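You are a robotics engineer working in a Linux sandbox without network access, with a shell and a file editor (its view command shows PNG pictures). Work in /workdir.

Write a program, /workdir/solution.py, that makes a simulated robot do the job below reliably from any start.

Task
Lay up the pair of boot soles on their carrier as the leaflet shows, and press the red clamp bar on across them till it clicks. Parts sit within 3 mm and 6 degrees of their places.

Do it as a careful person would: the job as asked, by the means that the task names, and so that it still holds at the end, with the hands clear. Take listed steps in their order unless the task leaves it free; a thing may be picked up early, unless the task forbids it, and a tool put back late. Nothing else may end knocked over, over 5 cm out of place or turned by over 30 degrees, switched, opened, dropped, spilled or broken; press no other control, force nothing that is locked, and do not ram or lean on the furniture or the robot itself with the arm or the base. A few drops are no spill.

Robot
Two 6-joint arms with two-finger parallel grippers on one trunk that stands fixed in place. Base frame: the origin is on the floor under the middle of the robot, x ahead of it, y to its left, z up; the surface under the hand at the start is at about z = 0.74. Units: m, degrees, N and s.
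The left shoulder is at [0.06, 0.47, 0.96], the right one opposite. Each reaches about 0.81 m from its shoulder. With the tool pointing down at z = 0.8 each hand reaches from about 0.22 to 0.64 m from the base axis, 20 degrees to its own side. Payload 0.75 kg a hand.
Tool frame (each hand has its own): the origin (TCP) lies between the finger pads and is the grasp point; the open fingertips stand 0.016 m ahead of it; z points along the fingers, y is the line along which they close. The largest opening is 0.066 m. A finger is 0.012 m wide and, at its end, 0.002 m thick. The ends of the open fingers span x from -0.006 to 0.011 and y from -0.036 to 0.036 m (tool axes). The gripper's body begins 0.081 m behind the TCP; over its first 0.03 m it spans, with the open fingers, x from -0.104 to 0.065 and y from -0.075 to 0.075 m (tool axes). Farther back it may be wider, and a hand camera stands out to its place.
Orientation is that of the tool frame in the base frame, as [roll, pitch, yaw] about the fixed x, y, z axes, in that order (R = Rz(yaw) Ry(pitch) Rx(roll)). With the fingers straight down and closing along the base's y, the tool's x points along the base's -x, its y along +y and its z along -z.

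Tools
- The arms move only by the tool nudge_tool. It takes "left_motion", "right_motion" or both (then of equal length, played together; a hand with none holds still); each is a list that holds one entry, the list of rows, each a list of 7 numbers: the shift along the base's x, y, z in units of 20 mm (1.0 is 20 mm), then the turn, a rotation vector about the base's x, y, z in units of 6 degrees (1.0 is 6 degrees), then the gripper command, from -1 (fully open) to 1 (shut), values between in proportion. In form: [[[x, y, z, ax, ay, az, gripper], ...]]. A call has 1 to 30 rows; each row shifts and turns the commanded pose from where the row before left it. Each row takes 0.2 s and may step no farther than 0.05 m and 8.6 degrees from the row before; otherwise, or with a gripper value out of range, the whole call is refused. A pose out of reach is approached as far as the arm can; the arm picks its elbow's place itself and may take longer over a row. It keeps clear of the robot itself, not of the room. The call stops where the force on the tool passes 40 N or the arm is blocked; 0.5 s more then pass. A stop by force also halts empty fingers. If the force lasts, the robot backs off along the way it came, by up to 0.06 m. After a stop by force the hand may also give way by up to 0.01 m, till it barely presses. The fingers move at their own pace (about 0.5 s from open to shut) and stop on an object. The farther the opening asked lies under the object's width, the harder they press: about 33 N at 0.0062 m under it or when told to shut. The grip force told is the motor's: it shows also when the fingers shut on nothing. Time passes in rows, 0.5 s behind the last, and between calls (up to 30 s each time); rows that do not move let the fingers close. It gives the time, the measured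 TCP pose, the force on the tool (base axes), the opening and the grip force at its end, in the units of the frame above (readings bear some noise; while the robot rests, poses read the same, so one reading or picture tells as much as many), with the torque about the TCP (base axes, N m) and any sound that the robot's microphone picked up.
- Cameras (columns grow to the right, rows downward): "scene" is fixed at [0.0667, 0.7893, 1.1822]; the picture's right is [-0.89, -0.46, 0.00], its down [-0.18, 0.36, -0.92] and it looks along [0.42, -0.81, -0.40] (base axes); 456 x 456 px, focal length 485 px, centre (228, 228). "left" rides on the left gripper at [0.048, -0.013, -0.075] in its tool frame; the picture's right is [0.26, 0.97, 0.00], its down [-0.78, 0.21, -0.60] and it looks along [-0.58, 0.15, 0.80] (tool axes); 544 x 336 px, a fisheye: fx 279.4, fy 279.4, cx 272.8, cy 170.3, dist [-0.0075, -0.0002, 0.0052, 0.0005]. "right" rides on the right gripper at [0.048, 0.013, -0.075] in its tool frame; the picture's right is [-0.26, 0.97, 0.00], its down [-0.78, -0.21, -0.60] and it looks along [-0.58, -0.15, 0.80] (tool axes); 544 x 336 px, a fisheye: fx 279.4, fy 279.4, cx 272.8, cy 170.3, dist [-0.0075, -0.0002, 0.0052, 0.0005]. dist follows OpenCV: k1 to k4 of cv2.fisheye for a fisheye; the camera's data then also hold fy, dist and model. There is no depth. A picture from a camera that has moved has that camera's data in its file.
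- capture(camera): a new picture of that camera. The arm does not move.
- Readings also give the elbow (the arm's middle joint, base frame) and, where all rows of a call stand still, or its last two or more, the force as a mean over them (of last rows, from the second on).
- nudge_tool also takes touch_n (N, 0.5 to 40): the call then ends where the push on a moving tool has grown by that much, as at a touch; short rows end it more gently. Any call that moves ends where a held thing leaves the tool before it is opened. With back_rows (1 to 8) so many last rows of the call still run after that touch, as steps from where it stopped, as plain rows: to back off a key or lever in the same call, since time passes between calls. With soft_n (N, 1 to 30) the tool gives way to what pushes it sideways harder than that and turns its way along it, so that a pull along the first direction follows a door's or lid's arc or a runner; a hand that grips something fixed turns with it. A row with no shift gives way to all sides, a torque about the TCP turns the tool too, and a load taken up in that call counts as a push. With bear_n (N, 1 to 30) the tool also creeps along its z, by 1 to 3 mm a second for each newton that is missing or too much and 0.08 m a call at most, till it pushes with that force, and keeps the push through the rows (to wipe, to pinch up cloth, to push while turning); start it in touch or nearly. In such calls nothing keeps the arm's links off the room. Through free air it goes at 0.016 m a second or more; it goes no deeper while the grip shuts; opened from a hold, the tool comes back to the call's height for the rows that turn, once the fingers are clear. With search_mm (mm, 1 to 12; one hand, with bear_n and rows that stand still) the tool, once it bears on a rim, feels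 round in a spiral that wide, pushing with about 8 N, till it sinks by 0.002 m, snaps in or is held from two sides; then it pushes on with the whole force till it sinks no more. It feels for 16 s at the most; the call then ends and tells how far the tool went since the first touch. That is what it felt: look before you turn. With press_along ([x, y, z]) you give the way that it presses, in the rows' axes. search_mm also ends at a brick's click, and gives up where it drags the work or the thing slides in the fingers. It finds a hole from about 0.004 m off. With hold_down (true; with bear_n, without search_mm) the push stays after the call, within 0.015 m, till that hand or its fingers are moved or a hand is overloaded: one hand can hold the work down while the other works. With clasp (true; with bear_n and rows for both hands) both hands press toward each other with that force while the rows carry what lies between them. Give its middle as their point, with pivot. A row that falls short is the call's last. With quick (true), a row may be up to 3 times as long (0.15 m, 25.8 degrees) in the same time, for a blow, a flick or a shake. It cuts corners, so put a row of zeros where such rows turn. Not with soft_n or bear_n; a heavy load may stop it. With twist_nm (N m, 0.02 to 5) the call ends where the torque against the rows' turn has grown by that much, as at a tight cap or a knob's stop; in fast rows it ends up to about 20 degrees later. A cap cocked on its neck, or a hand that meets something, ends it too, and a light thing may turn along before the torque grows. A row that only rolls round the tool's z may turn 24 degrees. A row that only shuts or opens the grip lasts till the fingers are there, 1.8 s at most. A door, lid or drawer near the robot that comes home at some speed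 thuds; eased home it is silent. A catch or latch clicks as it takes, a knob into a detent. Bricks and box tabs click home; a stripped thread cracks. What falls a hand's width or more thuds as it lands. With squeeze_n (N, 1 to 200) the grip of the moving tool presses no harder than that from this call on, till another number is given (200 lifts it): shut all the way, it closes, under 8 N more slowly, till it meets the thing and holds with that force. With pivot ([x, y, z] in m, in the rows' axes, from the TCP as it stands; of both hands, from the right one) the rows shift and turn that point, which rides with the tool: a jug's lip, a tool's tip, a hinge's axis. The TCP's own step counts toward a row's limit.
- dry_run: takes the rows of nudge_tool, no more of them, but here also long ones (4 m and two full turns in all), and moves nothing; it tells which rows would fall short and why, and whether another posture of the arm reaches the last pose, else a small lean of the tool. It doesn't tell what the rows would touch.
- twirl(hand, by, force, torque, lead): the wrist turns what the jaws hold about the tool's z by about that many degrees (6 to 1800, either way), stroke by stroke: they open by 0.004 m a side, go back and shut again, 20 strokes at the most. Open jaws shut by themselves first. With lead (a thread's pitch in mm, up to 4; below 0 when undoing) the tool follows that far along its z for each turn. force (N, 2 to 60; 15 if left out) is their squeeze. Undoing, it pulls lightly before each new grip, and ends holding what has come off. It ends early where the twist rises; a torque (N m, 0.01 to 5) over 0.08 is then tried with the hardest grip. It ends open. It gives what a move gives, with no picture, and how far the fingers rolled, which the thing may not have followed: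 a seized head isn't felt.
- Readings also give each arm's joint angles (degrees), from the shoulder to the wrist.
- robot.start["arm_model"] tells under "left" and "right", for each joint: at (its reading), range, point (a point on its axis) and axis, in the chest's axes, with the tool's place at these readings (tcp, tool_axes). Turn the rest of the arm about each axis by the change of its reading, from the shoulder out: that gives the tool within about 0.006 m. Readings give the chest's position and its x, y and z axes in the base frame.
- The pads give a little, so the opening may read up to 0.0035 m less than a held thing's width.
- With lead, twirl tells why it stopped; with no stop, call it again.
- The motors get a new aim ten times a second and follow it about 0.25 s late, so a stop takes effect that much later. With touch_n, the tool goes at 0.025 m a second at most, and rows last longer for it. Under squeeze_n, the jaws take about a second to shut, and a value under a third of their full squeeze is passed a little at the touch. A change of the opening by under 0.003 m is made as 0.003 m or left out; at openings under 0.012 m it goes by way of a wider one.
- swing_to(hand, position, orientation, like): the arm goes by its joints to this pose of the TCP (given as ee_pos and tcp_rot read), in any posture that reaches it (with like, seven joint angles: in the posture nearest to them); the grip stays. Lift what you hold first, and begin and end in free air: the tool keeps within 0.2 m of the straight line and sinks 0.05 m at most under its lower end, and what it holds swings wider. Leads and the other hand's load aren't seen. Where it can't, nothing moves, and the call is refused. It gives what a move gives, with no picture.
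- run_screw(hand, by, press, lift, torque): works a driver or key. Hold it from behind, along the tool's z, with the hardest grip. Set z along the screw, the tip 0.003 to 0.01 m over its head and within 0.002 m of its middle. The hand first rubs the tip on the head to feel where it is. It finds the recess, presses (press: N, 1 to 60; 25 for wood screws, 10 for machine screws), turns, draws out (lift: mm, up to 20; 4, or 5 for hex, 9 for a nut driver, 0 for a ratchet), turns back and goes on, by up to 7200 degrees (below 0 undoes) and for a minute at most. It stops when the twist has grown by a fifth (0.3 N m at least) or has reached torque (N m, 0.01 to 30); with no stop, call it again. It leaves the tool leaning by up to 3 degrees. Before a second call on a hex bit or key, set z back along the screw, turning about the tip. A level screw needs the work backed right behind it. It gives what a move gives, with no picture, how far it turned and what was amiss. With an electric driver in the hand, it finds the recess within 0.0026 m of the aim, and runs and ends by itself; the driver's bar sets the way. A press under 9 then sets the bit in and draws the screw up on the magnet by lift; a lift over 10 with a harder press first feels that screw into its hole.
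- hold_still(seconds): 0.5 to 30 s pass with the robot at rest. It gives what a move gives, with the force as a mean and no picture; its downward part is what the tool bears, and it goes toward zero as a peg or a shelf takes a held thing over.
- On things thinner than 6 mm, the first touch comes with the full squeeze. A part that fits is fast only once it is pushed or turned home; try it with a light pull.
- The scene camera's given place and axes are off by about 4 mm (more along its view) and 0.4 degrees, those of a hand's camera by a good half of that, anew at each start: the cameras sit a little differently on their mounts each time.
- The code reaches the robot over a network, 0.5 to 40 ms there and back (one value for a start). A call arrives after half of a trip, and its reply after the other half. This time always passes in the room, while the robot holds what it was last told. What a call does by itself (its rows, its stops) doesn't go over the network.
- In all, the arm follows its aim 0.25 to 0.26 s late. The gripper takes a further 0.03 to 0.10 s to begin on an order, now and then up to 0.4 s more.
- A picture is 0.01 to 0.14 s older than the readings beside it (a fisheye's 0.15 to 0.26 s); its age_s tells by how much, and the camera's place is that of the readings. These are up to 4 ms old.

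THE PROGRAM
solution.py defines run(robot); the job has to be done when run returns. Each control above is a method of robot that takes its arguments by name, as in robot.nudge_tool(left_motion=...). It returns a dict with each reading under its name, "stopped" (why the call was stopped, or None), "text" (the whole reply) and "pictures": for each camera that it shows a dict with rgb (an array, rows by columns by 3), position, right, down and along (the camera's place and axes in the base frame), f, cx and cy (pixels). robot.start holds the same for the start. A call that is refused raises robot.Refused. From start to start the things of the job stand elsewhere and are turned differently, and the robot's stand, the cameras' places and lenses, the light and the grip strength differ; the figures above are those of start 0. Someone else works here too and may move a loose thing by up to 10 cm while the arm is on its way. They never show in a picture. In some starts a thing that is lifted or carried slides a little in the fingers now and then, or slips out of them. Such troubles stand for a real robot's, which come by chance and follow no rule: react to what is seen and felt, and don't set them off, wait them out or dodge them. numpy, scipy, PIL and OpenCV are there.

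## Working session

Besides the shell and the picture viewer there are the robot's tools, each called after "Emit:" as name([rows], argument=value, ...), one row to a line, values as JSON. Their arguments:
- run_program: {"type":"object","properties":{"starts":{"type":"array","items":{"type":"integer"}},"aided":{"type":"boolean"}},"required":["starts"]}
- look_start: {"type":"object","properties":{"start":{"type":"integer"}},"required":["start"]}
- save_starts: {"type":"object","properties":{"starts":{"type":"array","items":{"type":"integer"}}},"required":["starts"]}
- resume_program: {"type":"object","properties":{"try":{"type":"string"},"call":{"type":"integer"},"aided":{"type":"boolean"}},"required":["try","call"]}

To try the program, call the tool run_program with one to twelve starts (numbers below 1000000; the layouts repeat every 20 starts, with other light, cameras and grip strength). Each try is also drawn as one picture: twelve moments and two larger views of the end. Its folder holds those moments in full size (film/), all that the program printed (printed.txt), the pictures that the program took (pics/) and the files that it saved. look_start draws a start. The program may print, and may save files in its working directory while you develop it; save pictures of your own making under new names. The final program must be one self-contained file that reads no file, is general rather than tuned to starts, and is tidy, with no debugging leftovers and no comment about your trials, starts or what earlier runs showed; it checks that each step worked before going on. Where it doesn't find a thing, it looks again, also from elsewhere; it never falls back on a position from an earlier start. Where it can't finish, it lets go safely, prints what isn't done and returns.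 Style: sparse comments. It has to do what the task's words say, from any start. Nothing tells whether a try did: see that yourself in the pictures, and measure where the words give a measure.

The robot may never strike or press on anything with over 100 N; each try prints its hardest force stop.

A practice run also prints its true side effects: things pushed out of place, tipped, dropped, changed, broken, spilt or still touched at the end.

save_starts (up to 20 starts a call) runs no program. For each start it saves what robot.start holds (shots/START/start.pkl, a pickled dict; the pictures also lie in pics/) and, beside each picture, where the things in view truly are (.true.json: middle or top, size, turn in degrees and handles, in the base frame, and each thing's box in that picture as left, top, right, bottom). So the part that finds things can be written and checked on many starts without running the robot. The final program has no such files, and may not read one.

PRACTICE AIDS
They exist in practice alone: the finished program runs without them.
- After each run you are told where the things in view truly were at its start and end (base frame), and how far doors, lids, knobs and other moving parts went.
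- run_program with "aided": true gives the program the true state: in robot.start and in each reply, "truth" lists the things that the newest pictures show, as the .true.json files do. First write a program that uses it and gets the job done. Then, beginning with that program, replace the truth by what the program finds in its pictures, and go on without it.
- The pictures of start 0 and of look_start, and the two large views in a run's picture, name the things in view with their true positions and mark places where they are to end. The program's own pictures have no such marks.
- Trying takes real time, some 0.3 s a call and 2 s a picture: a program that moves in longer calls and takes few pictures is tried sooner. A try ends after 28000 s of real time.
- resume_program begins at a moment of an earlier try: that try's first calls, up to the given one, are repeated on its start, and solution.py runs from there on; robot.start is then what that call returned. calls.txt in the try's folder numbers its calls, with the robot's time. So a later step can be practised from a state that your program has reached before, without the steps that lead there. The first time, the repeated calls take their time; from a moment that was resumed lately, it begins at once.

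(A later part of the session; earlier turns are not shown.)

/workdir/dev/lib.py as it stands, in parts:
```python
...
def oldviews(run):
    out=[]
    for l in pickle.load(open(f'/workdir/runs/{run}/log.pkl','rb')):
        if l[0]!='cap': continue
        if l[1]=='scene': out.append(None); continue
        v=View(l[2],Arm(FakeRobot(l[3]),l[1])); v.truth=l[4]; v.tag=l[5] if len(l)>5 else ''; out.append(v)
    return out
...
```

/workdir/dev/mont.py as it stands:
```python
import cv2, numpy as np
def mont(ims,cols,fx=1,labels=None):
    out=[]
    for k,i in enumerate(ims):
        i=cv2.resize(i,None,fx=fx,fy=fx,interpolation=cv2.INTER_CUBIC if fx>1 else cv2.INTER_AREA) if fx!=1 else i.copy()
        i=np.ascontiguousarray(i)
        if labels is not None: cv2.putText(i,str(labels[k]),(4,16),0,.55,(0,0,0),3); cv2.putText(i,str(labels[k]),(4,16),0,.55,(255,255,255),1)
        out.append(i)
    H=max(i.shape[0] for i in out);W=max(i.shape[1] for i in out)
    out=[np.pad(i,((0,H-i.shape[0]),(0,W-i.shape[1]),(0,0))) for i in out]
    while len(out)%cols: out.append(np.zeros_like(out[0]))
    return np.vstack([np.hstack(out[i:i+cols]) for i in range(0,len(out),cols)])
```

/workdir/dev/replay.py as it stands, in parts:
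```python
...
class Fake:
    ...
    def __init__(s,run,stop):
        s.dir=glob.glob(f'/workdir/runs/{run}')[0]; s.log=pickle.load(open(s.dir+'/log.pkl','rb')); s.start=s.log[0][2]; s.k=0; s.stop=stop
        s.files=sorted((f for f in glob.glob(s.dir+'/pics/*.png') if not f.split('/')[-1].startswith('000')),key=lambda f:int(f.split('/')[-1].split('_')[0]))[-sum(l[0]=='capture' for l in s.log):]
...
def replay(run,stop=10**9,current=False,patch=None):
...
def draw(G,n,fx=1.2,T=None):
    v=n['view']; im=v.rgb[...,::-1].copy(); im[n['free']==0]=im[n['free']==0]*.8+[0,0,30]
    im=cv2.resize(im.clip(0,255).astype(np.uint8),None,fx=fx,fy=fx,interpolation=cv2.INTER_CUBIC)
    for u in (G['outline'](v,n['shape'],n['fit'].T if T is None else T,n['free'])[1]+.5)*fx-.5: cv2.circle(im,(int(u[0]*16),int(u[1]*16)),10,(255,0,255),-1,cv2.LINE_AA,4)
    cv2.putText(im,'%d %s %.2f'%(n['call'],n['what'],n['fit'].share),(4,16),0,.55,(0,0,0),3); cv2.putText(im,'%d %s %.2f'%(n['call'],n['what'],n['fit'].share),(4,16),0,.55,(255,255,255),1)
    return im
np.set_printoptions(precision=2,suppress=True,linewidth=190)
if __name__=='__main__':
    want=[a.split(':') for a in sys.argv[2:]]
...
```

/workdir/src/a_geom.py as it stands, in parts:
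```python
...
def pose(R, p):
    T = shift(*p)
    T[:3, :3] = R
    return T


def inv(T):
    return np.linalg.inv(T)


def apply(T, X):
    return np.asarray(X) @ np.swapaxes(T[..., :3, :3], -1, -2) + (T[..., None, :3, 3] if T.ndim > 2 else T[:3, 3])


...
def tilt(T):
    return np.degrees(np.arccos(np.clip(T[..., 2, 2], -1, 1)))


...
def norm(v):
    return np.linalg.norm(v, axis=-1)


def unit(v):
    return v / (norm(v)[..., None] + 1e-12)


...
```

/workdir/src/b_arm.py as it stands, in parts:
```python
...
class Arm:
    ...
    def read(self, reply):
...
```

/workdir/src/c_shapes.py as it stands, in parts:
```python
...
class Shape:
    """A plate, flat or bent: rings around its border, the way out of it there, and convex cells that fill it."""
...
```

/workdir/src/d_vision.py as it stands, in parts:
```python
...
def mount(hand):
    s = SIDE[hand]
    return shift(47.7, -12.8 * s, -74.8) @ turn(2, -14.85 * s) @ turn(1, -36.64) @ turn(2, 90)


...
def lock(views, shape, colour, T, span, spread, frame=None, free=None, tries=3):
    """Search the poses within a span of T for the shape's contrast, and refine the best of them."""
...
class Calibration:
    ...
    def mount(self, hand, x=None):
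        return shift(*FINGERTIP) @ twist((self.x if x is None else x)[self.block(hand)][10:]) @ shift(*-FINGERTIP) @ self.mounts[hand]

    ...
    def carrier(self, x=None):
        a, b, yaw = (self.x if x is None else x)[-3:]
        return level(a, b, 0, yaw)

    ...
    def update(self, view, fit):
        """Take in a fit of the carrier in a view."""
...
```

View /workdir/v/b.png

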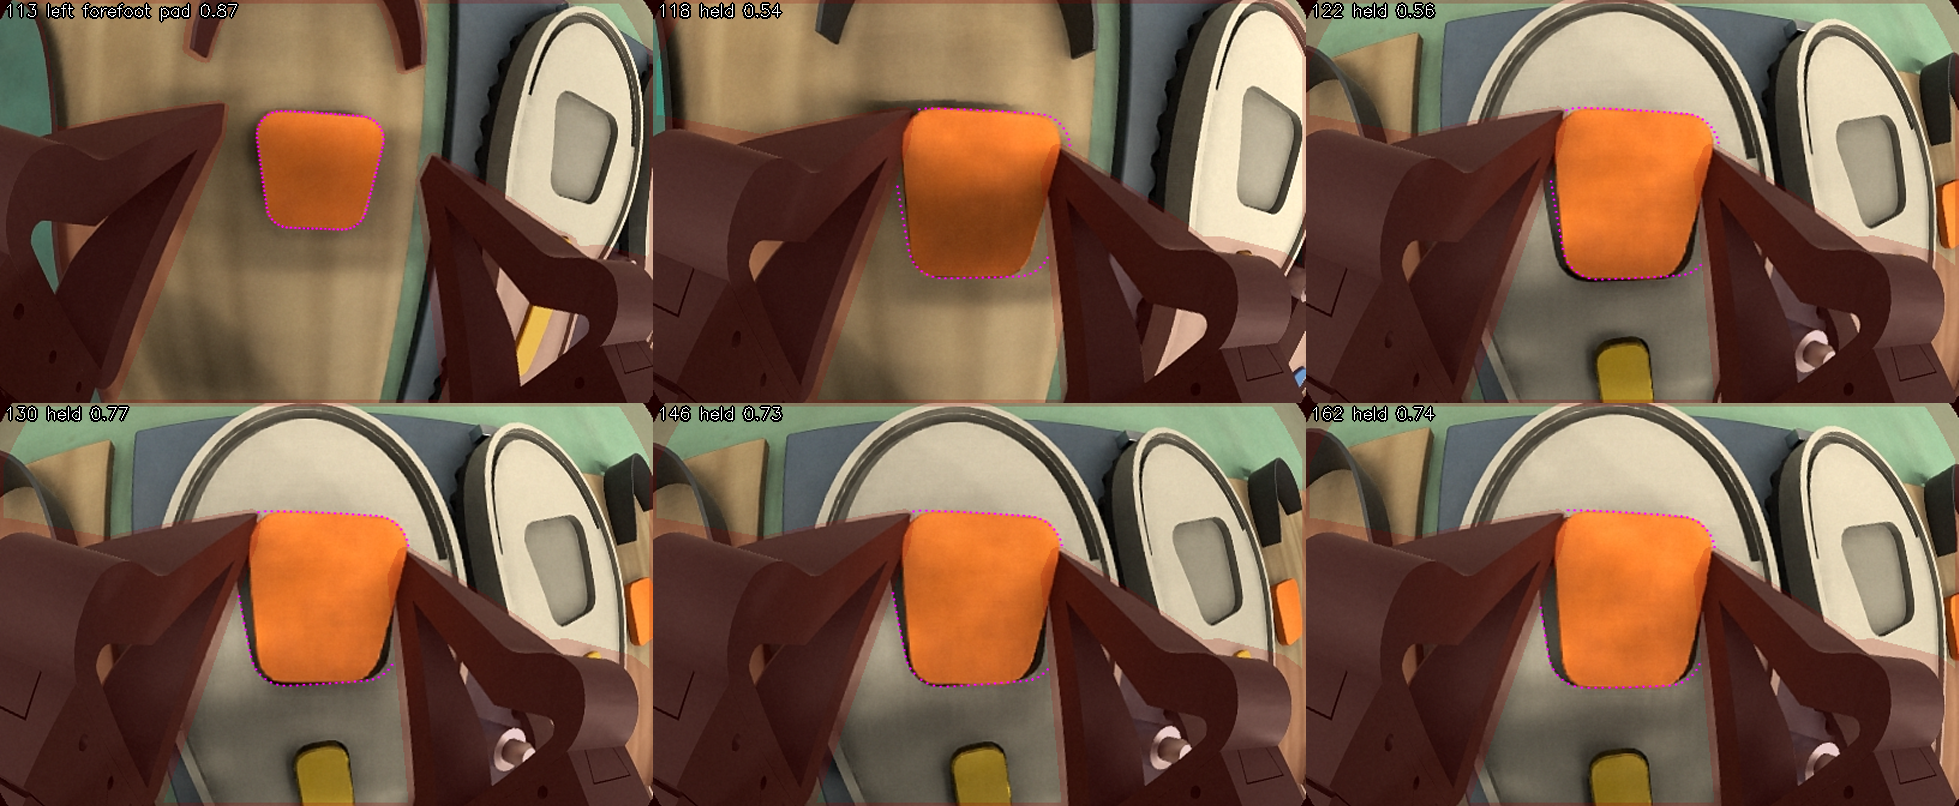

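View /workdir/v/a.png

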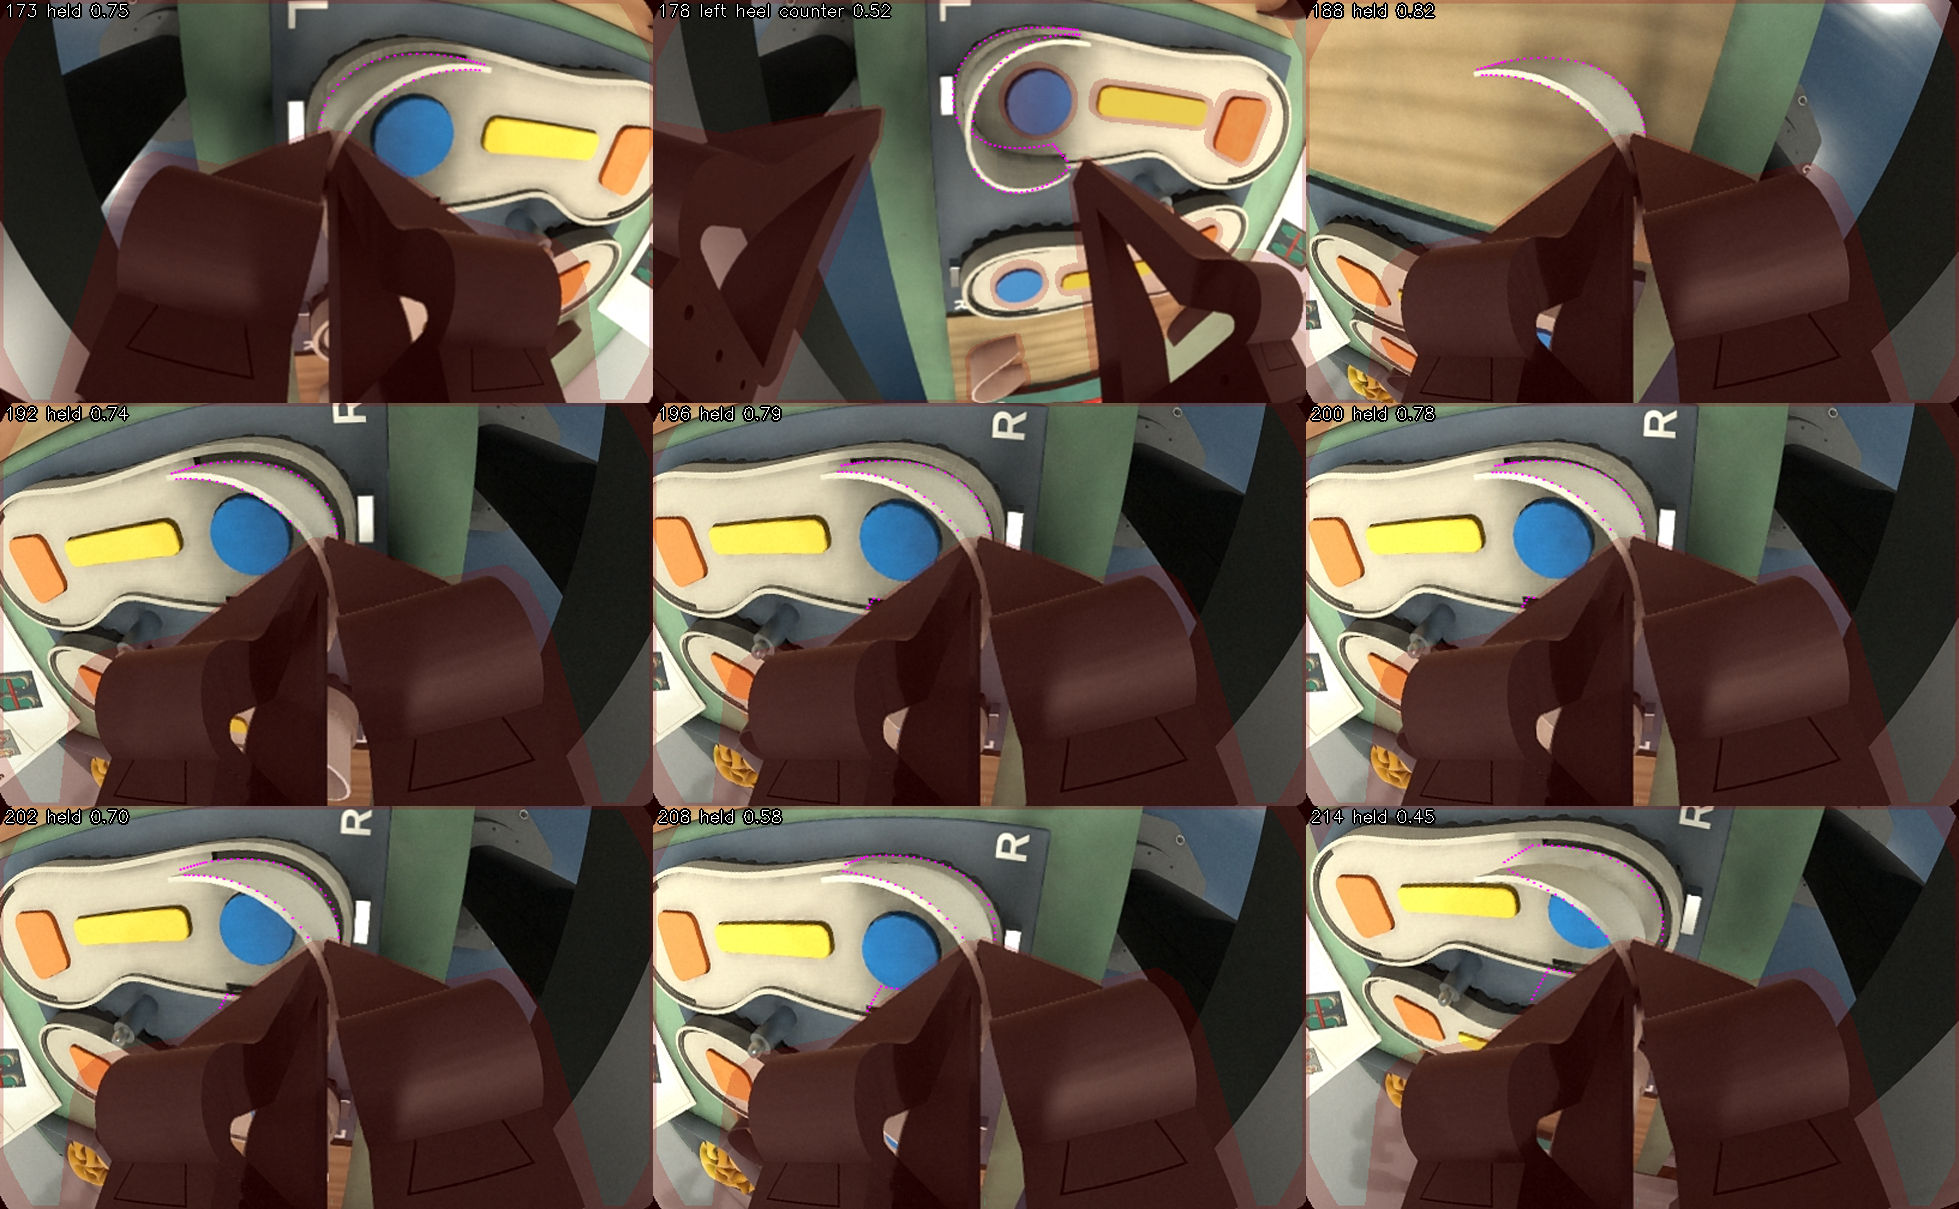

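```bash
cd /workdir; cat > dev/tr.py <<'E'
exec(open('/workdir/dev/replay.py').read().split("if __name__")[0])
def truth_at(log,call):
    return log[call][2].get('truth',[])
def compare(G,N,log,whats):
    for n in N:
        if n['view'] is None or not any(w in n['what'] for w in whats): continue
        tr=truth_at(log,n['call']); 
        c=G['apply'](n['fit'].T,n['shape'].centre)
        tr=[t for t in tr if 'centre' in t]
        if not tr: continue
        t=min(tr,key=lambda t:np.linalg.norm(np.array(t['centre'])*1000-c))
        print(n['call'],n['what'],'%.2f'%n['fit'].share,t['name'],np.array(t['centre'])*1000,t.get('yaw'),t.get('size'),'est-true',c-np.array(t['centre'])*1000,'yaw %.1f'%G['wrap'](G['heading'](n['fit'].T)-90-t.get('yaw',0),180),'tilt %.1f'%G['tilt'](n['fit'].T))
if __name__=='__main__':
    G,N=replay(sys.argv[1]); log=pickle.load(open(glob.glob(f'/workdir/runs/{sys.argv[1]}')[0]+'/log.pkl','rb'))
    a,b=int(sys.argv[2]),int(sys.argv[3])
    print(truth_at(log,a)[:3])
    compare(G,[n for n in N if a<=n['call']<=b],log,sys.argv[4:])
E
python3 dev/tr.py 016_start7 128 214 held counter pad | cut -c1-420
```

```text
Trouble the right heel counter is not in the hand
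[{'name': 'sole carrier', 'centre': [0.438, -0.001, 0.769], 'size': [0.27, 0.33, 0.058], 'yaw': -90.0, 'tilt': 0, 'foot_top_z': [0.74, 0.798]}, {'name': 'heel counter', 'centre': [0.318, 0.205, 0.775], 'size': [0.078, 0.064, 0.052], 'yaw': -90.0, 'tilt': 0, 'foot_top_z': [0.749, 0.801]}, {'name': 'toe guard', 'centre': [0.563, 0.208, 0.766], 'size': [0.098, 0.06, 0.034], 'yaw': -90.0, 'tilt': 0, 'foot_top_z': [0.749,
128 left forefoot pad 0.90 forefoot pad [483. 200. 754.] -90.0 [0.056, 0.052, 0.01] est-true [ 2.89 -1.59  0.23] yaw -0.3 tilt 0.2
134 held 0.42 forefoot pad [483. 199. 777.] -90.0 [0.056, 0.052, 0.01] est-true [ 1.66 -1.66 -0.41] yaw -0.5 tilt 1.7
134 held 0.49 forefoot pad [483. 199. 777.] -90.0 [0.056, 0.052, 0.01] est-true [ 0.91 -1.67 -1.35] yaw -0.9 tilt 3.7
136 held 0.52 forefoot pad [506.  65. 791.] -96.0 [0.056, 0.052, 0.01] est-true [-0.45 -1.97 -1.92] yaw -1.1 tilt 1.4
136 held 0.47 forefoot pad [506.  65. 791.] -96.0 [0.056, 0.052, 0.01] est-true [-0.5  -2.06 -2.41] yaw -1.2 tilt 1.8
138 held 0.58 forefoot pad [507.  64. 780.] -96.0 [0.056, 0.052, 0.01] est-true [ 0.12 -1.95 -2.11] yaw -1.3 tilt 2.4
138 held 0.58 forefoot pad [507.  64. 780.] -96.0 [0.056, 0.052, 0.01] est-true [ 0.26 -2.03 -2.11] yaw -1.3 tilt 3.0
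143 left forefoot pad 0.89 forefoot pad [508.  63. 777.] -96.0 [0.056, 0.052, 0.01] est-true [ 2.1  -1.79  1.48] yaw -0.8 tilt 0.3
146 right forefoot pad 0.88 forefoot pad [ 483. -200.  754.] -90.0 [0.056, 0.052, 0.01] est-true [-0.47 -1.81 -1.9 ] yaw 0.3 tilt 0.5
151 held 0.58 forefoot pad [ 484. -200.  778.] -89.0 [0.056, 0.052, 0.01] est-true [-0.16 -1.66 -1.02] yaw 0.4 tilt 1.2
151 held 0.56 forefoot pad [ 484. -200.  778.] -89.0 [0.056, 0.052, 0.01] est-true [-1.07 -1.97 -2.55] yaw 0.5 tilt 2.0
153 held 0.67 forefoot pad [509. -63. 793.] -84.0 [0.056, 0.052, 0.01] est-true [-1.67 -3.14 -3.24] yaw 0.8 tilt 1.4
155 held 0.79 forefoot pad [511. -64. 782.] -84.0 [0.056, 0.052, 0.01] est-true [-1.75 -2.02 -3.21] yaw 0.6 tilt 3.9
160 right forefoot pad 0.90 forefoot pad [508. -65. 777.] -83.0 [0.056, 0.052, 0.01] est-true [ 1.32 -1.6   1.2 ] yaw -0.3 tilt 0.2
164 left heel counter 0.83 heel counter [318. 205. 775.] -90.0 [0.078, 0.064, 0.052] est-true [ 2.15 -1.98  0.43] yaw 0.3 tilt 0.4
169 held 0.80 heel counter [316. 202. 799.] -94.0 [0.078, 0.064, 0.052] est-true [ 2.38 -3.41 -3.63] yaw 2.8 tilt 1.8
171 held 0.83 heel counter [320.  74. 816.] -93.0 [0.078, 0.064, 0.052] est-true [ 2.67 -2.98 -6.65] yaw 2.6 tilt 0.8
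173 held 0.75 heel counter [320.  74. 803.] -93.0 [0.078, 0.064, 0.052] est-true [ 2.29 -3.04 -4.62] yaw 3.2 tilt 1.5
178 left heel counter 0.52 heel counter [321.  73. 798.] -92.0 [0.078, 0.064, 0.052] est-true [-2.41  2.22  4.49] yaw 4.8 tilt 6.7
183 right heel counter 0.87 heel counter [ 324. -237.  775.] -78.0 [0.078, 0.064, 0.052] est-true [ 0.28 -1.97  0.75] yaw -0.1 tilt 0.4
188 held 0.82 heel counter [ 325. -234.  798.] -75.0 [0.078, 0.064, 0.052] est-true [ 0.68 -0.49 -1.74] yaw -2.0 tilt 1.8
190 held 0.70 heel counter [323. -73. 813.] -88.0 [0.078, 0.064, 0.052] est-true [ 1.68 -1.26 -3.88] yaw 0.0 tilt 2.0
192 held 0.74 heel counter [323. -73. 806.] -91.0 [0.078, 0.064, 0.052] est-true [ 1.68  0.01 -2.94] yaw -1.2 tilt 2.5
194 held 0.77 heel counter [323. -71. 814.] -91.0 [0.078, 0.064, 0.052] est-true [ 2.68  1.4  -4.99] yaw -3.8 tilt 1.7
196 held 0.79 heel counter [321. -77. 805.] -85.0 [0.078, 0.064, 0.052] est-true [ 2.04  1.87 -6.47] yaw -5.7 tilt 4.1
198 held 0.70 heel counter [321. -75. 819.] -85.0 [0.078, 0.064, 0.052] est-true [ 2.98  0.02 -8.41] yaw -2.8 tilt 1.5
200 held 0.78 heel counter [320. -76. 807.] -86.0 [0.078, 0.064, 0.052] est-true [ 2.58  1.7  -8.55] yaw -5.1 tilt 3.1
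202 held 0.70 heel counter [321. -75. 821.] -86.0 [0.078, 0.064, 0.052] est-true [ 2.8  -0.37 -9.31] yaw -2.0 tilt 0.4
204 held 0.80 heel counter [321. -78. 808.] -85.0 [0.078, 0.064, 0.052] est-true [ 2.96  1.36 -7.81] yaw -5.4 tilt 4.0
206 held 0.67 heel counter [322. -78. 820.] -85.0 [0.078, 0.064, 0.052] est-true [ 2.13  1.94 -9.61] yaw -6.1 tilt 3.1
208 held 0.59 heel counter [319. -82. 808.] -82.0 [0.078, 0.064, 0.052] est-true [  3.17   0.18 -11.91] yaw -6.0 tilt 5.3
208 held 0.58 heel counter [319. -82. 808.] -82.0 [0.078, 0.064, 0.052] est-true [  1.89   0.34 -11.59] yaw -6.3 tilt 5.3
210 held 0.50 heel counter [321. -81. 825.] -81.0 [0.078, 0.064, 0.052] est-true [ 2.62 -2.4  -9.71] yaw -5.6 tilt 9.8
210 held 0.62 heel counter [321. -81. 825.] -81.0 [0.078, 0.064, 0.052] est-true [ -1.68   0.55 -14.32] yaw -9.0 tilt 14.9
212 held 0.43 heel counter [326. -80. 812.] -80.0 [0.078, 0.064, 0.052] est-true [  0.07   3.64 -17.18] yaw -8.9 tilt 2.5
212 held 0.59 heel counter [326. -80. 812.] -80.0 [0.078, 0.064, 0.052] est-true [ -1.58   6.95 -11.02] yaw -10.7 tilt 7.6
214 held 0.57 heel counter [327. -80. 826.] -80.0 [0.078, 0.064, 0.052] est-true [-1.83  6.91 -8.9 ] yaw -7.9 tilt 10.2
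214 held 0.45 heel counter [327. -80. 826.] -80.0 [0.078, 0.064, 0.052] est-true [ -2.57   2.67 -12.69] yaw -8.5 tilt 1.8
```

```bash
cd /workdir; cat > dev/z1.py <<'E'
exec(open('/workdir/dev/replay.py').read().split("if __name__")[0])
G,N=replay('016_start7',190)
pickle.dump([(n['call'],n['what'],n['view'].__dict__,n['fit'].T,n['free']) for n in N if n['view'] is not None and n['call']>=160],open('/workdir/v/w.pkl','wb'))
ims=[]
for call,what,box in ((178,'heel',(230,10,400,180)),(173,'held',(250,20,420,190)),(188,'held',(130,20,300,190)),(164,'heel',(190,60,360,230))):
    n=[n for n in N if n['call']==call and what in n['what']][-1]
    T=None
    if call==178: T=n['view'].carrier@G['place']('heel counter',1)
    im=draw(G,n,5,T); ims.append(im[box[1]*5:box[3]*5,box[0]*5:box[2]*5])
cv2.imwrite('/workdir/v/a.png',mont(ims,2))
E
python3 dev/z1.py
```

```text
(no output)
```

View /workdir/v/a.png

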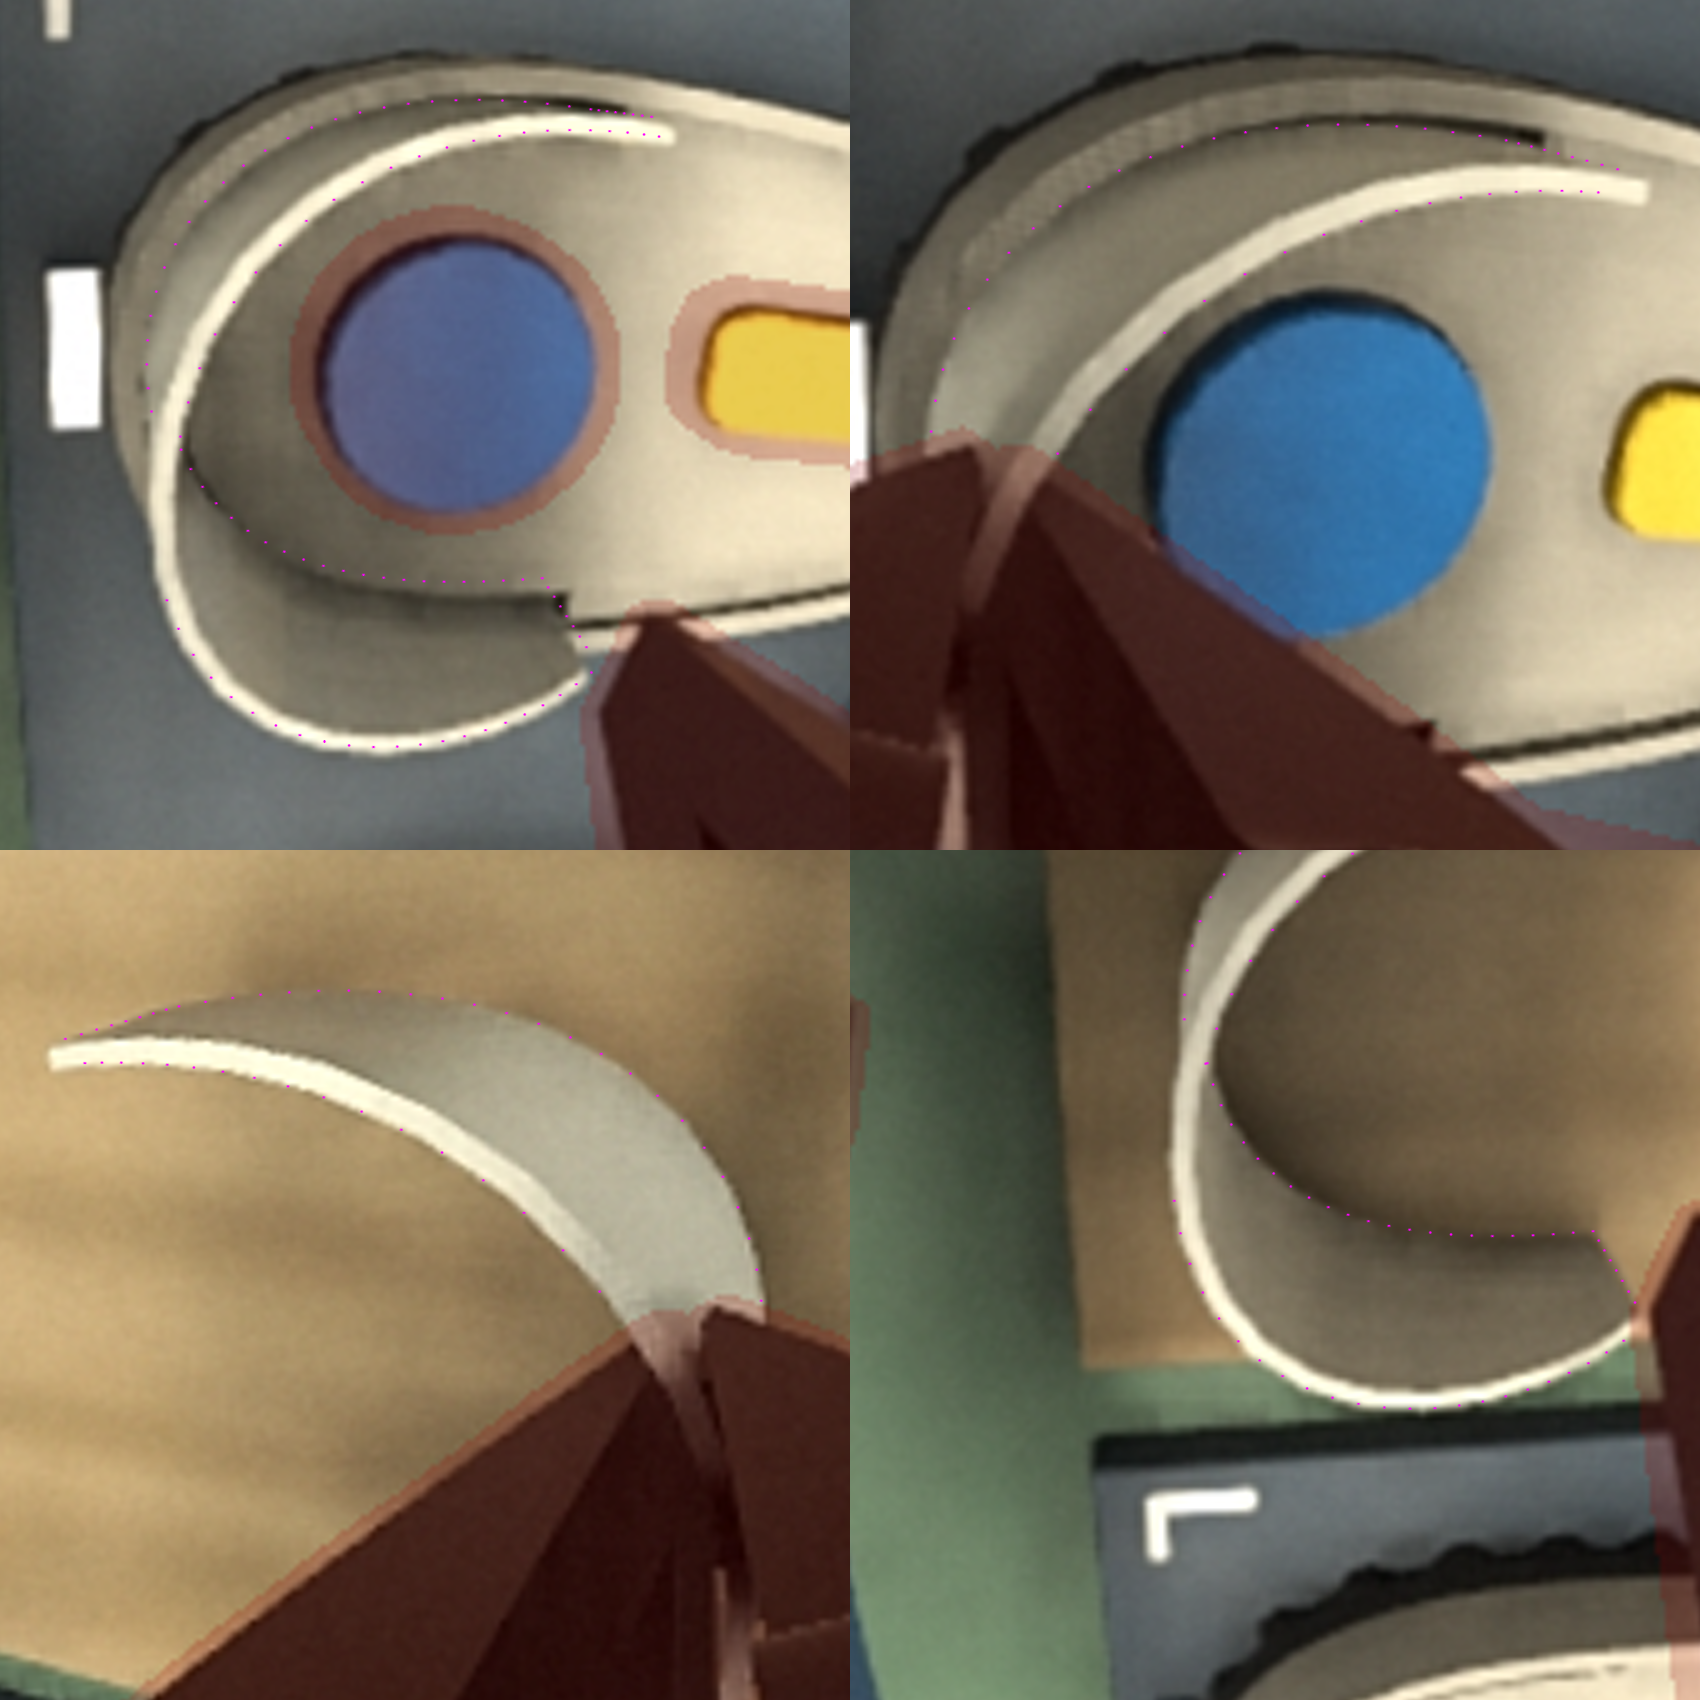

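```bash
cd /workdir; cat > dev/z2.py <<'E'
exec(open('/workdir/dev/replay.py').read().split("if __name__")[0])
import copy
for run,a,b in (('016_start0',113,166),('016_start7',128,160)):
  G,N=replay(run,b); globals().update({k:v for k,v in G.items() if k not in('replay','draw','N','G')})
  log=pickle.load(open(f'/workdir/runs/{run}/log.pkl','rb')); seen=set()
  for n in N:
    if n['call']<a or n['what']!='held' or n['call'] in seen: continue
    seen.add(n['call']); v=n['view']; sh=n['shape']; out=[]
    for k in (1,.94,.9,.86,.82,.78):
        S=np.diag([1,k,1,1]); s2=Shape(apply(S,sh.rings.reshape(-1,3)).reshape(sh.rings.shape),sh.out,[apply(S,c) for c in sh.cells],apply(S,sh.inside),apply(S,sh.outside))
        f=lock([v],s2,'orange',n['fit'].T,[2,2,4,0,4,0],[4,4,4,3,4,3]); out.append((f.share,k,f))
    s,k,f=max(out,key=lambda o:o[0]); tr=log[n['call']][2]['truth']; c=apply(f.T,sh.centre)
    t=min(tr,key=lambda t:norm(np.array(t['centre'])*1000-c)); car=[t for t in tr if t['name']=='sole carrier']
    C=[m for m in N if m['call']==n['call'] and m['what']=='carrier']
    rel=''
    if car and C:
        c0=np.array(car[0]['centre'])*1000*[1,1,0]; rel='true rel %s est rel %s'%(np.array(t['centre'])*1000-c0,apply(inv(C[0]['fit'].T)@f.T,sh.centre))
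    print(n['call'],'%.1f'%v.opening,np.array([o[0] for o in out]),k,t['yaw'],t['tilt'],'%.1f'%tilt(f.T),car and car[0]['yaw'],rel)
E
python3 dev/z2.py
```

```text
Traceback (most recent call last):
  File "/workdir/dev/z2.py", line 5, in <module>
    log=pickle.load(open(f'/workdir/runs/{run}/log.pkl','rb')); seen=set()
                    ~~~~^^^^^^^^^^^^^^^^^^^^^^^^^^^^^^^^^^^^^
FileNotFoundError: [Errno 2] No such file or directory: '/workdir/runs/<function run at 0x7f73b7d38ae0>/log.pkl'
```

```bash
cd /workdir; sed -i 's/for run,a,b/for rn,a,b/; s/replay(run,b)/replay(rn,b)/; s/{run}/{rn}/' dev/z2.py; python3 dev/z2.py
```

```text
118 45.3 [0.54 0.59 0.62 0.61 0.68 0.55] 0.82 -91.0 0 3.4 -90.0 
120 45.3 [0.59 0.62 0.58 0.64 0.61 0.48] 0.86 -99.0 8 2.6 -90.0 true rel [ 68.  67. 792.] est rel [ 67.4   67.62 789.98]
122 45.3 [0.57 0.61 0.6  0.65 0.58 0.5 ] 0.86 -100.0 15 1.3 -90.0 true rel [ 71.  64. 784.] est rel [ 70.4   64.28 783.78]
124 45.3 [0.71 0.6  0.69 0.67 0.66 0.64] 1 -100.0 15 3.9 -90.0 true rel [ 69.  65. 787.] est rel [ 69.98  64.55 786.06]
126 45.3 [0.57 0.61 0.56 0.68 0.65 0.58] 0.86 -101.0 18 3.9 -90.0 true rel [ 70.  64. 785.] est rel [ 69.91  64.64 785.32]
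128 45.3 [0.7  0.59 0.75 0.63 0.61 0.53] 0.9 -101.0 18 2.5 -90.0 true rel [ 70.  65. 787.] est rel [ 70.32  67.08 787.76]
130 45.3 [0.57 0.63 0.62 0.6  0.57 0.57] 0.94 -102.0 16 11.4 -90.0 true rel [ 70.  65. 784.] est rel [ 69.66  64.12 783.66]
132 45.3 [0.71 0.59 0.59 0.58 0.6  0.61] 1 -102.0 16 0.9 -90.0 true rel [ 69.  66. 786.] est rel [ 69.55  64.73 784.15]
134 45.3 [0.67 0.64 0.64 0.63 0.65 0.48] 1 -101.0 15 2.8 -90.0 true rel [ 69.  66. 784.] est rel [ 69.59  64.99 781.84]
136 45.3 [0.63 0.68 0.65 0.65 0.62 0.47] 0.94 -101.0 15 8.2 -90.0 true rel [ 68.  67. 789.] est rel [ 69.13  66.2  786.98]
138 45.3 [0.67 0.61 0.65 0.57 0.64 0.45] 1 -101.0 16 0.6 -90.0 true rel [ 68.  67. 784.] est rel [ 69.12  64.96 783.26]
140 45.3 [0.63 0.71 0.65 0.59 0.64 0.44] 0.94 -101.0 16 10.3 -90.0 true rel [ 69.  68. 787.] est rel [ 69.15  66.42 785.32]
142 45.3 [0.5  0.57 0.56 0.61 0.64 0.46] 0.82 -101.0 17 8.0 -90.0 true rel [ 69.  65. 785.] est rel [ 69.9   64.74 785.1 ]
144 45.3 [0.67 0.58 0.57 0.59 0.6  0.62] 1 -101.0 16 3.7 -90.0 true rel [ 68.  66. 787.] est rel [ 69.19  64.87 786.37]
146 45.3 [0.55 0.59 0.59 0.59 0.57 0.51] 0.86 -102.0 16 2.6 -90.0 true rel [ 69.  66. 785.] est rel [ 69.82  66.36 785.84]
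148 45.3 [0.66 0.56 0.64 0.58 0.59 0.62] 1 -102.0 16 1.6 -90.0 true rel [ 68.  67. 787.] est rel [ 69.57  65.06 786.78]
150 45.3 [0.52 0.6  0.62 0.61 0.6  0.59] 0.9 -102.0 16 5.1 -90.0 true rel [ 68.  66. 784.] est rel [ 68.31  63.86 785.56]
152 45.3 [0.56 0.58 0.61 0.61 0.61 0.59] 0.86 -102.0 15 6.1 -89.0 true rel [ 68.  65. 786.] est rel [ 69.51  65.09 785.8 ]
154 45.3 [0.52 0.58 0.62 0.62 0.6  0.61] 0.9 -100.0 12 12.5 -89.0 true rel [ 67.  64. 783.] est rel [ 68.31  63.96 782.25]
156 45.3 [0.5  0.68 0.6  0.58 0.6  0.64] 0.94 -100.0 12 10.2 -89.0 true rel [ 68.  65. 784.] est rel [ 68.87  65.72 782.93]
158 45.3 [0.72 0.58 0.62 0.66 0.63 0.64] 1 -99.0 12 1.5 -89.0 true rel [ 68.  64. 782.] est rel [ 68.97  64.52 783.62]
160 45.3 [0.5  0.53 0.57 0.64 0.68 0.61] 0.82 -99.0 12 5.0 -89.0 true rel [ 69.  65. 786.] est rel [ 69.3   64.55 786.61]
162 45.3 [0.68 0.53 0.64 0.69 0.66 0.66] 0.86 -98.0 9 6.6 -89.0 true rel [ 68.  64. 781.] est rel [ 68.88  62.84 780.6 ]
164 45.3 [0.52 0.63 0.6  0.62 0.63 0.6 ] 0.94 -98.0 8 2.9 -89.0 true rel [ 68.  65. 786.] est rel [ 68.92  65.01 785.54]
166 45.3 [0.61 0.55 0.6  0.61 0.68 0.66] 0.82 -99.0 9 6.2 -89.0 true rel [ 68.  63. 781.] est rel [ 69.01  62.27 781.18]
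134 42.6 [0.56 0.5  0.45 0.33 0.35 0.31] 1 -90.0 0 6.2 -90.0 
136 42.6 [0.62 0.54 0.45 0.32 0.33 0.35] 1 -96.0 4 5.9 -90.0 true rel [ 68.  66. 791.] est rel [ 64.3   65.87 786.54]
138 42.6 [0.61 0.62 0.63 0.41 0.43 0.22] 0.9 -96.0 6 8.4 -90.0 true rel [ 69.  65. 780.] est rel [ 66.43  64.15 785.53]
151 42.4 [0.63 0.56 0.51 0.34 0.34 0.36] 1 -89.0 0 4.9 -90.0 
153 42.4 [0.69 0.67 0.46 0.44 0.39 0.42] 1 -84.0 2 3.2 -90.0 true rel [ 71. -62. 793.] est rel [ 68.12 -63.14 791.69]
155 42.4 [0.78 0.7  0.68 0.52 0.41 0.4 ] 1 -84.0 3 4.1 -90.0 true rel [ 73. -63. 782.] est rel [ 69.45 -63.83 777.57]
```

```bash
cd /workdir; cat > dev/z1.py <<'E'
exec(open('/workdir/dev/replay.py').read().split("if __name__")[0])
ims=[]
for rn,call,box in (('016_start0',118,(170,60,400,260)),('016_start7',134,(170,60,400,260))):
    G,N=replay(rn,call)
    n=[n for n in N if n['call']==call and 'held' in n['what']][0]
    im=draw(G,n,4); ims.append(im[box[1]*4:box[3]*4,box[0]*4:box[2]*4])
cv2.imwrite('/workdir/v/a.png',mont(ims,2))
E
python3 dev/z1.py
```

```text
(no output)
```

View /workdir/v/a.png

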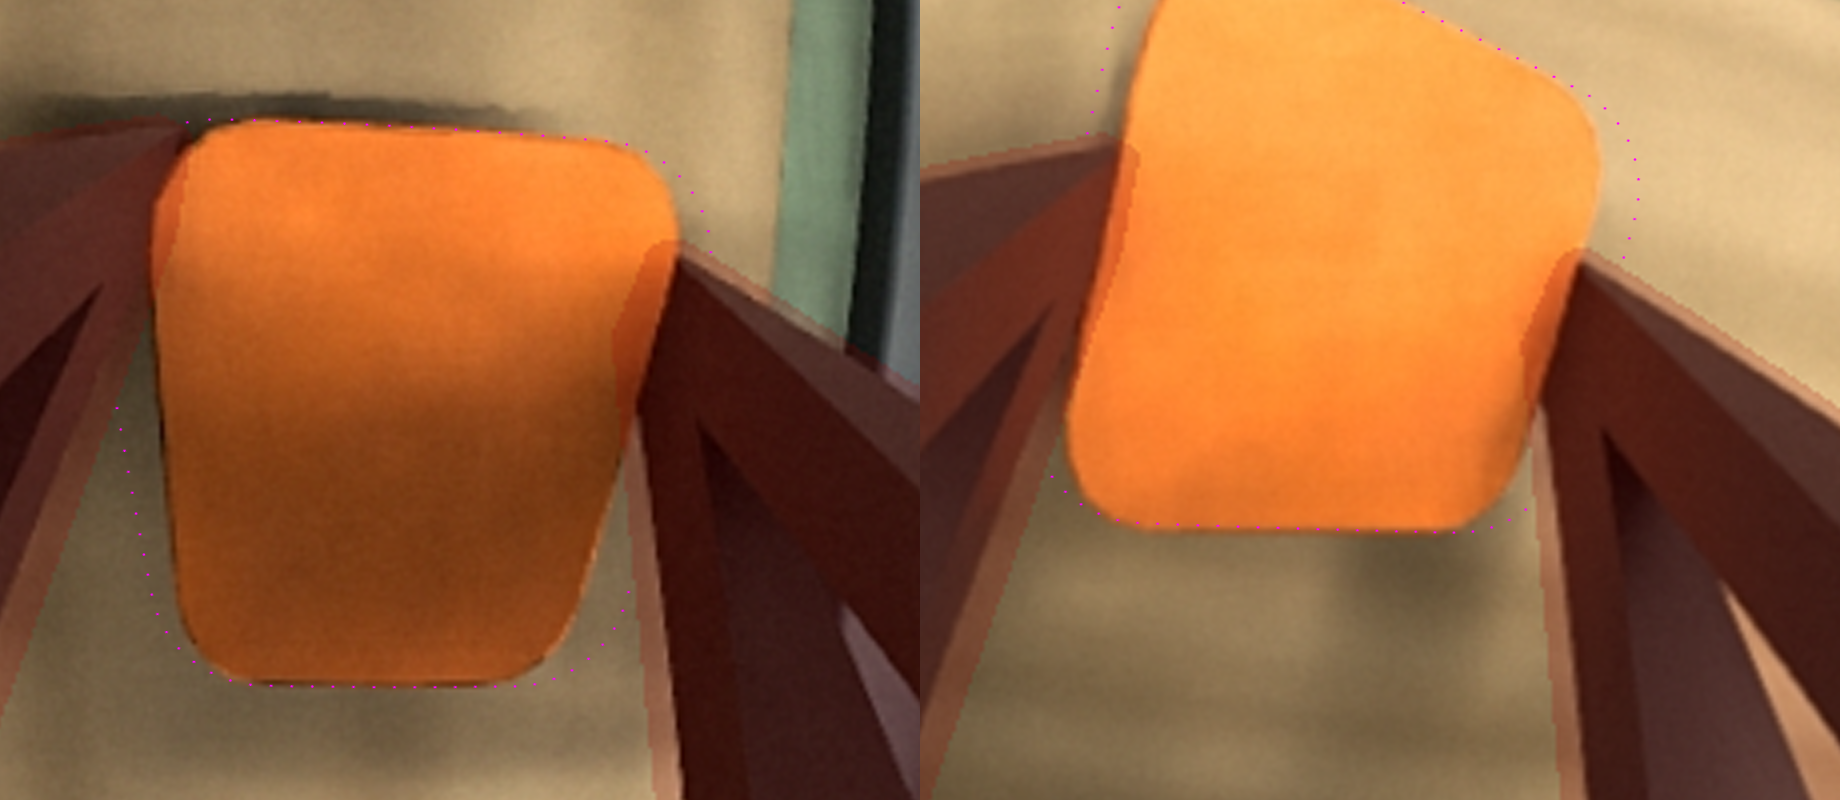

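```bash
cd /workdir; python3 - <<'E'
s=open('dev/z2.py').read()
s=s.replace("S=np.diag([1,k,1,1]);","y=(inv(n['fit'].T)@v.T@inv(mount(v.hand)))[:3,1]*[1,1,0]; y=unit(y); S=pose(np.eye(3)+(k-1)*np.outer(y,y),(0,0,0));")
s=s.replace("(1,.94,.9,.86,.82,.78)","(.94,.9,.88,.86,.84,.82,.8,.78)").replace("113,166","113,126").replace("[2,2,4,0,4,0],[4,4,4,3,4,3]","[4,2,4,0,8,0],[4,4,4,3,6,3]")
s=s.replace("print(n['call'],","print(n['call'],y,")
open('dev/z2.py','w').write(s)
E
python3 dev/z2.py
```

```text
118 [-0.19 -0.98 -0.  ] 45.3 [0.62 0.69 0.74 0.77 0.85 0.85 0.74 0.65] 0.84 -91.0 0 1.1 -90.0 
120 [-0.2  -0.98  0.  ] 45.3 [0.64 0.67 0.75 0.81 0.83 0.82 0.68 0.56] 0.84 -99.0 8 4.5 -90.0 true rel [ 68.  67. 792.] est rel [ 67.31  67.14 791.47]
122 [-0.21 -0.98  0.  ] 45.3 [0.62 0.74 0.82 0.8  0.76 0.75 0.67 0.56] 0.88 -100.0 15 5.9 -90.0 true rel [ 71.  64. 784.] est rel [ 70.04  63.4  784.12]
124 [-0.21 -0.98  0.  ] 45.3 [0.63 0.8  0.85 0.76 0.76 0.69 0.6  0.56] 0.88 -100.0 15 4.5 -90.0 true rel [ 69.  65. 787.] est rel [ 69.65  64.9  785.92]
126 [-0.22 -0.98  0.  ] 45.3 [0.61 0.73 0.79 0.78 0.75 0.7  0.67 0.63] 0.88 -101.0 18 7.9 -90.0 true rel [ 70.  64. 785.] est rel [ 69.6   63.64 785.51]
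134 [-1. -0.  0.] 42.6 [0.63 0.69 0.77 0.85 0.86 0.79 0.69 0.7 ] 0.84 -90.0 0 0.6 -90.0 
136 [-1. -0.  0.] 42.6 [0.55 0.72 0.79 0.86 0.88 0.79 0.7  0.71] 0.84 -96.0 4 4.1 -90.0 true rel [ 68.  66. 791.] est rel [ 67.41  65.58 789.89]
138 [-1.   -0.01  0.  ] 42.6 [0.75 0.81 0.82 0.82 0.83 0.74 0.68 0.68] 0.84 -96.0 6 5.1 -90.0 true rel [ 69.  65. 780.] est rel [ 69.24  64.37 779.83]
151 [ 1.   -0.02 -0.  ] 42.4 [0.62 0.67 0.76 0.84 0.87 0.81 0.64 0.59] 0.84 -89.0 0 0.4 -90.0 
153 [ 1.   -0.02 -0.  ] 42.4 [0.68 0.7  0.82 0.87 0.87 0.82 0.68 0.68] 0.86 -84.0 2 1.2 -90.0 true rel [ 71. -62. 793.] est rel [ 70.39 -62.53 792.72]
155 [ 1.   -0.01 -0.  ] 42.4 [0.81 0.74 0.77 0.8  0.84 0.76 0.63 0.54] 0.84 -84.0 3 2.4 -90.0 true rel [ 73. -63. 782.] est rel [ 71.42 -63.25 780.14]
```

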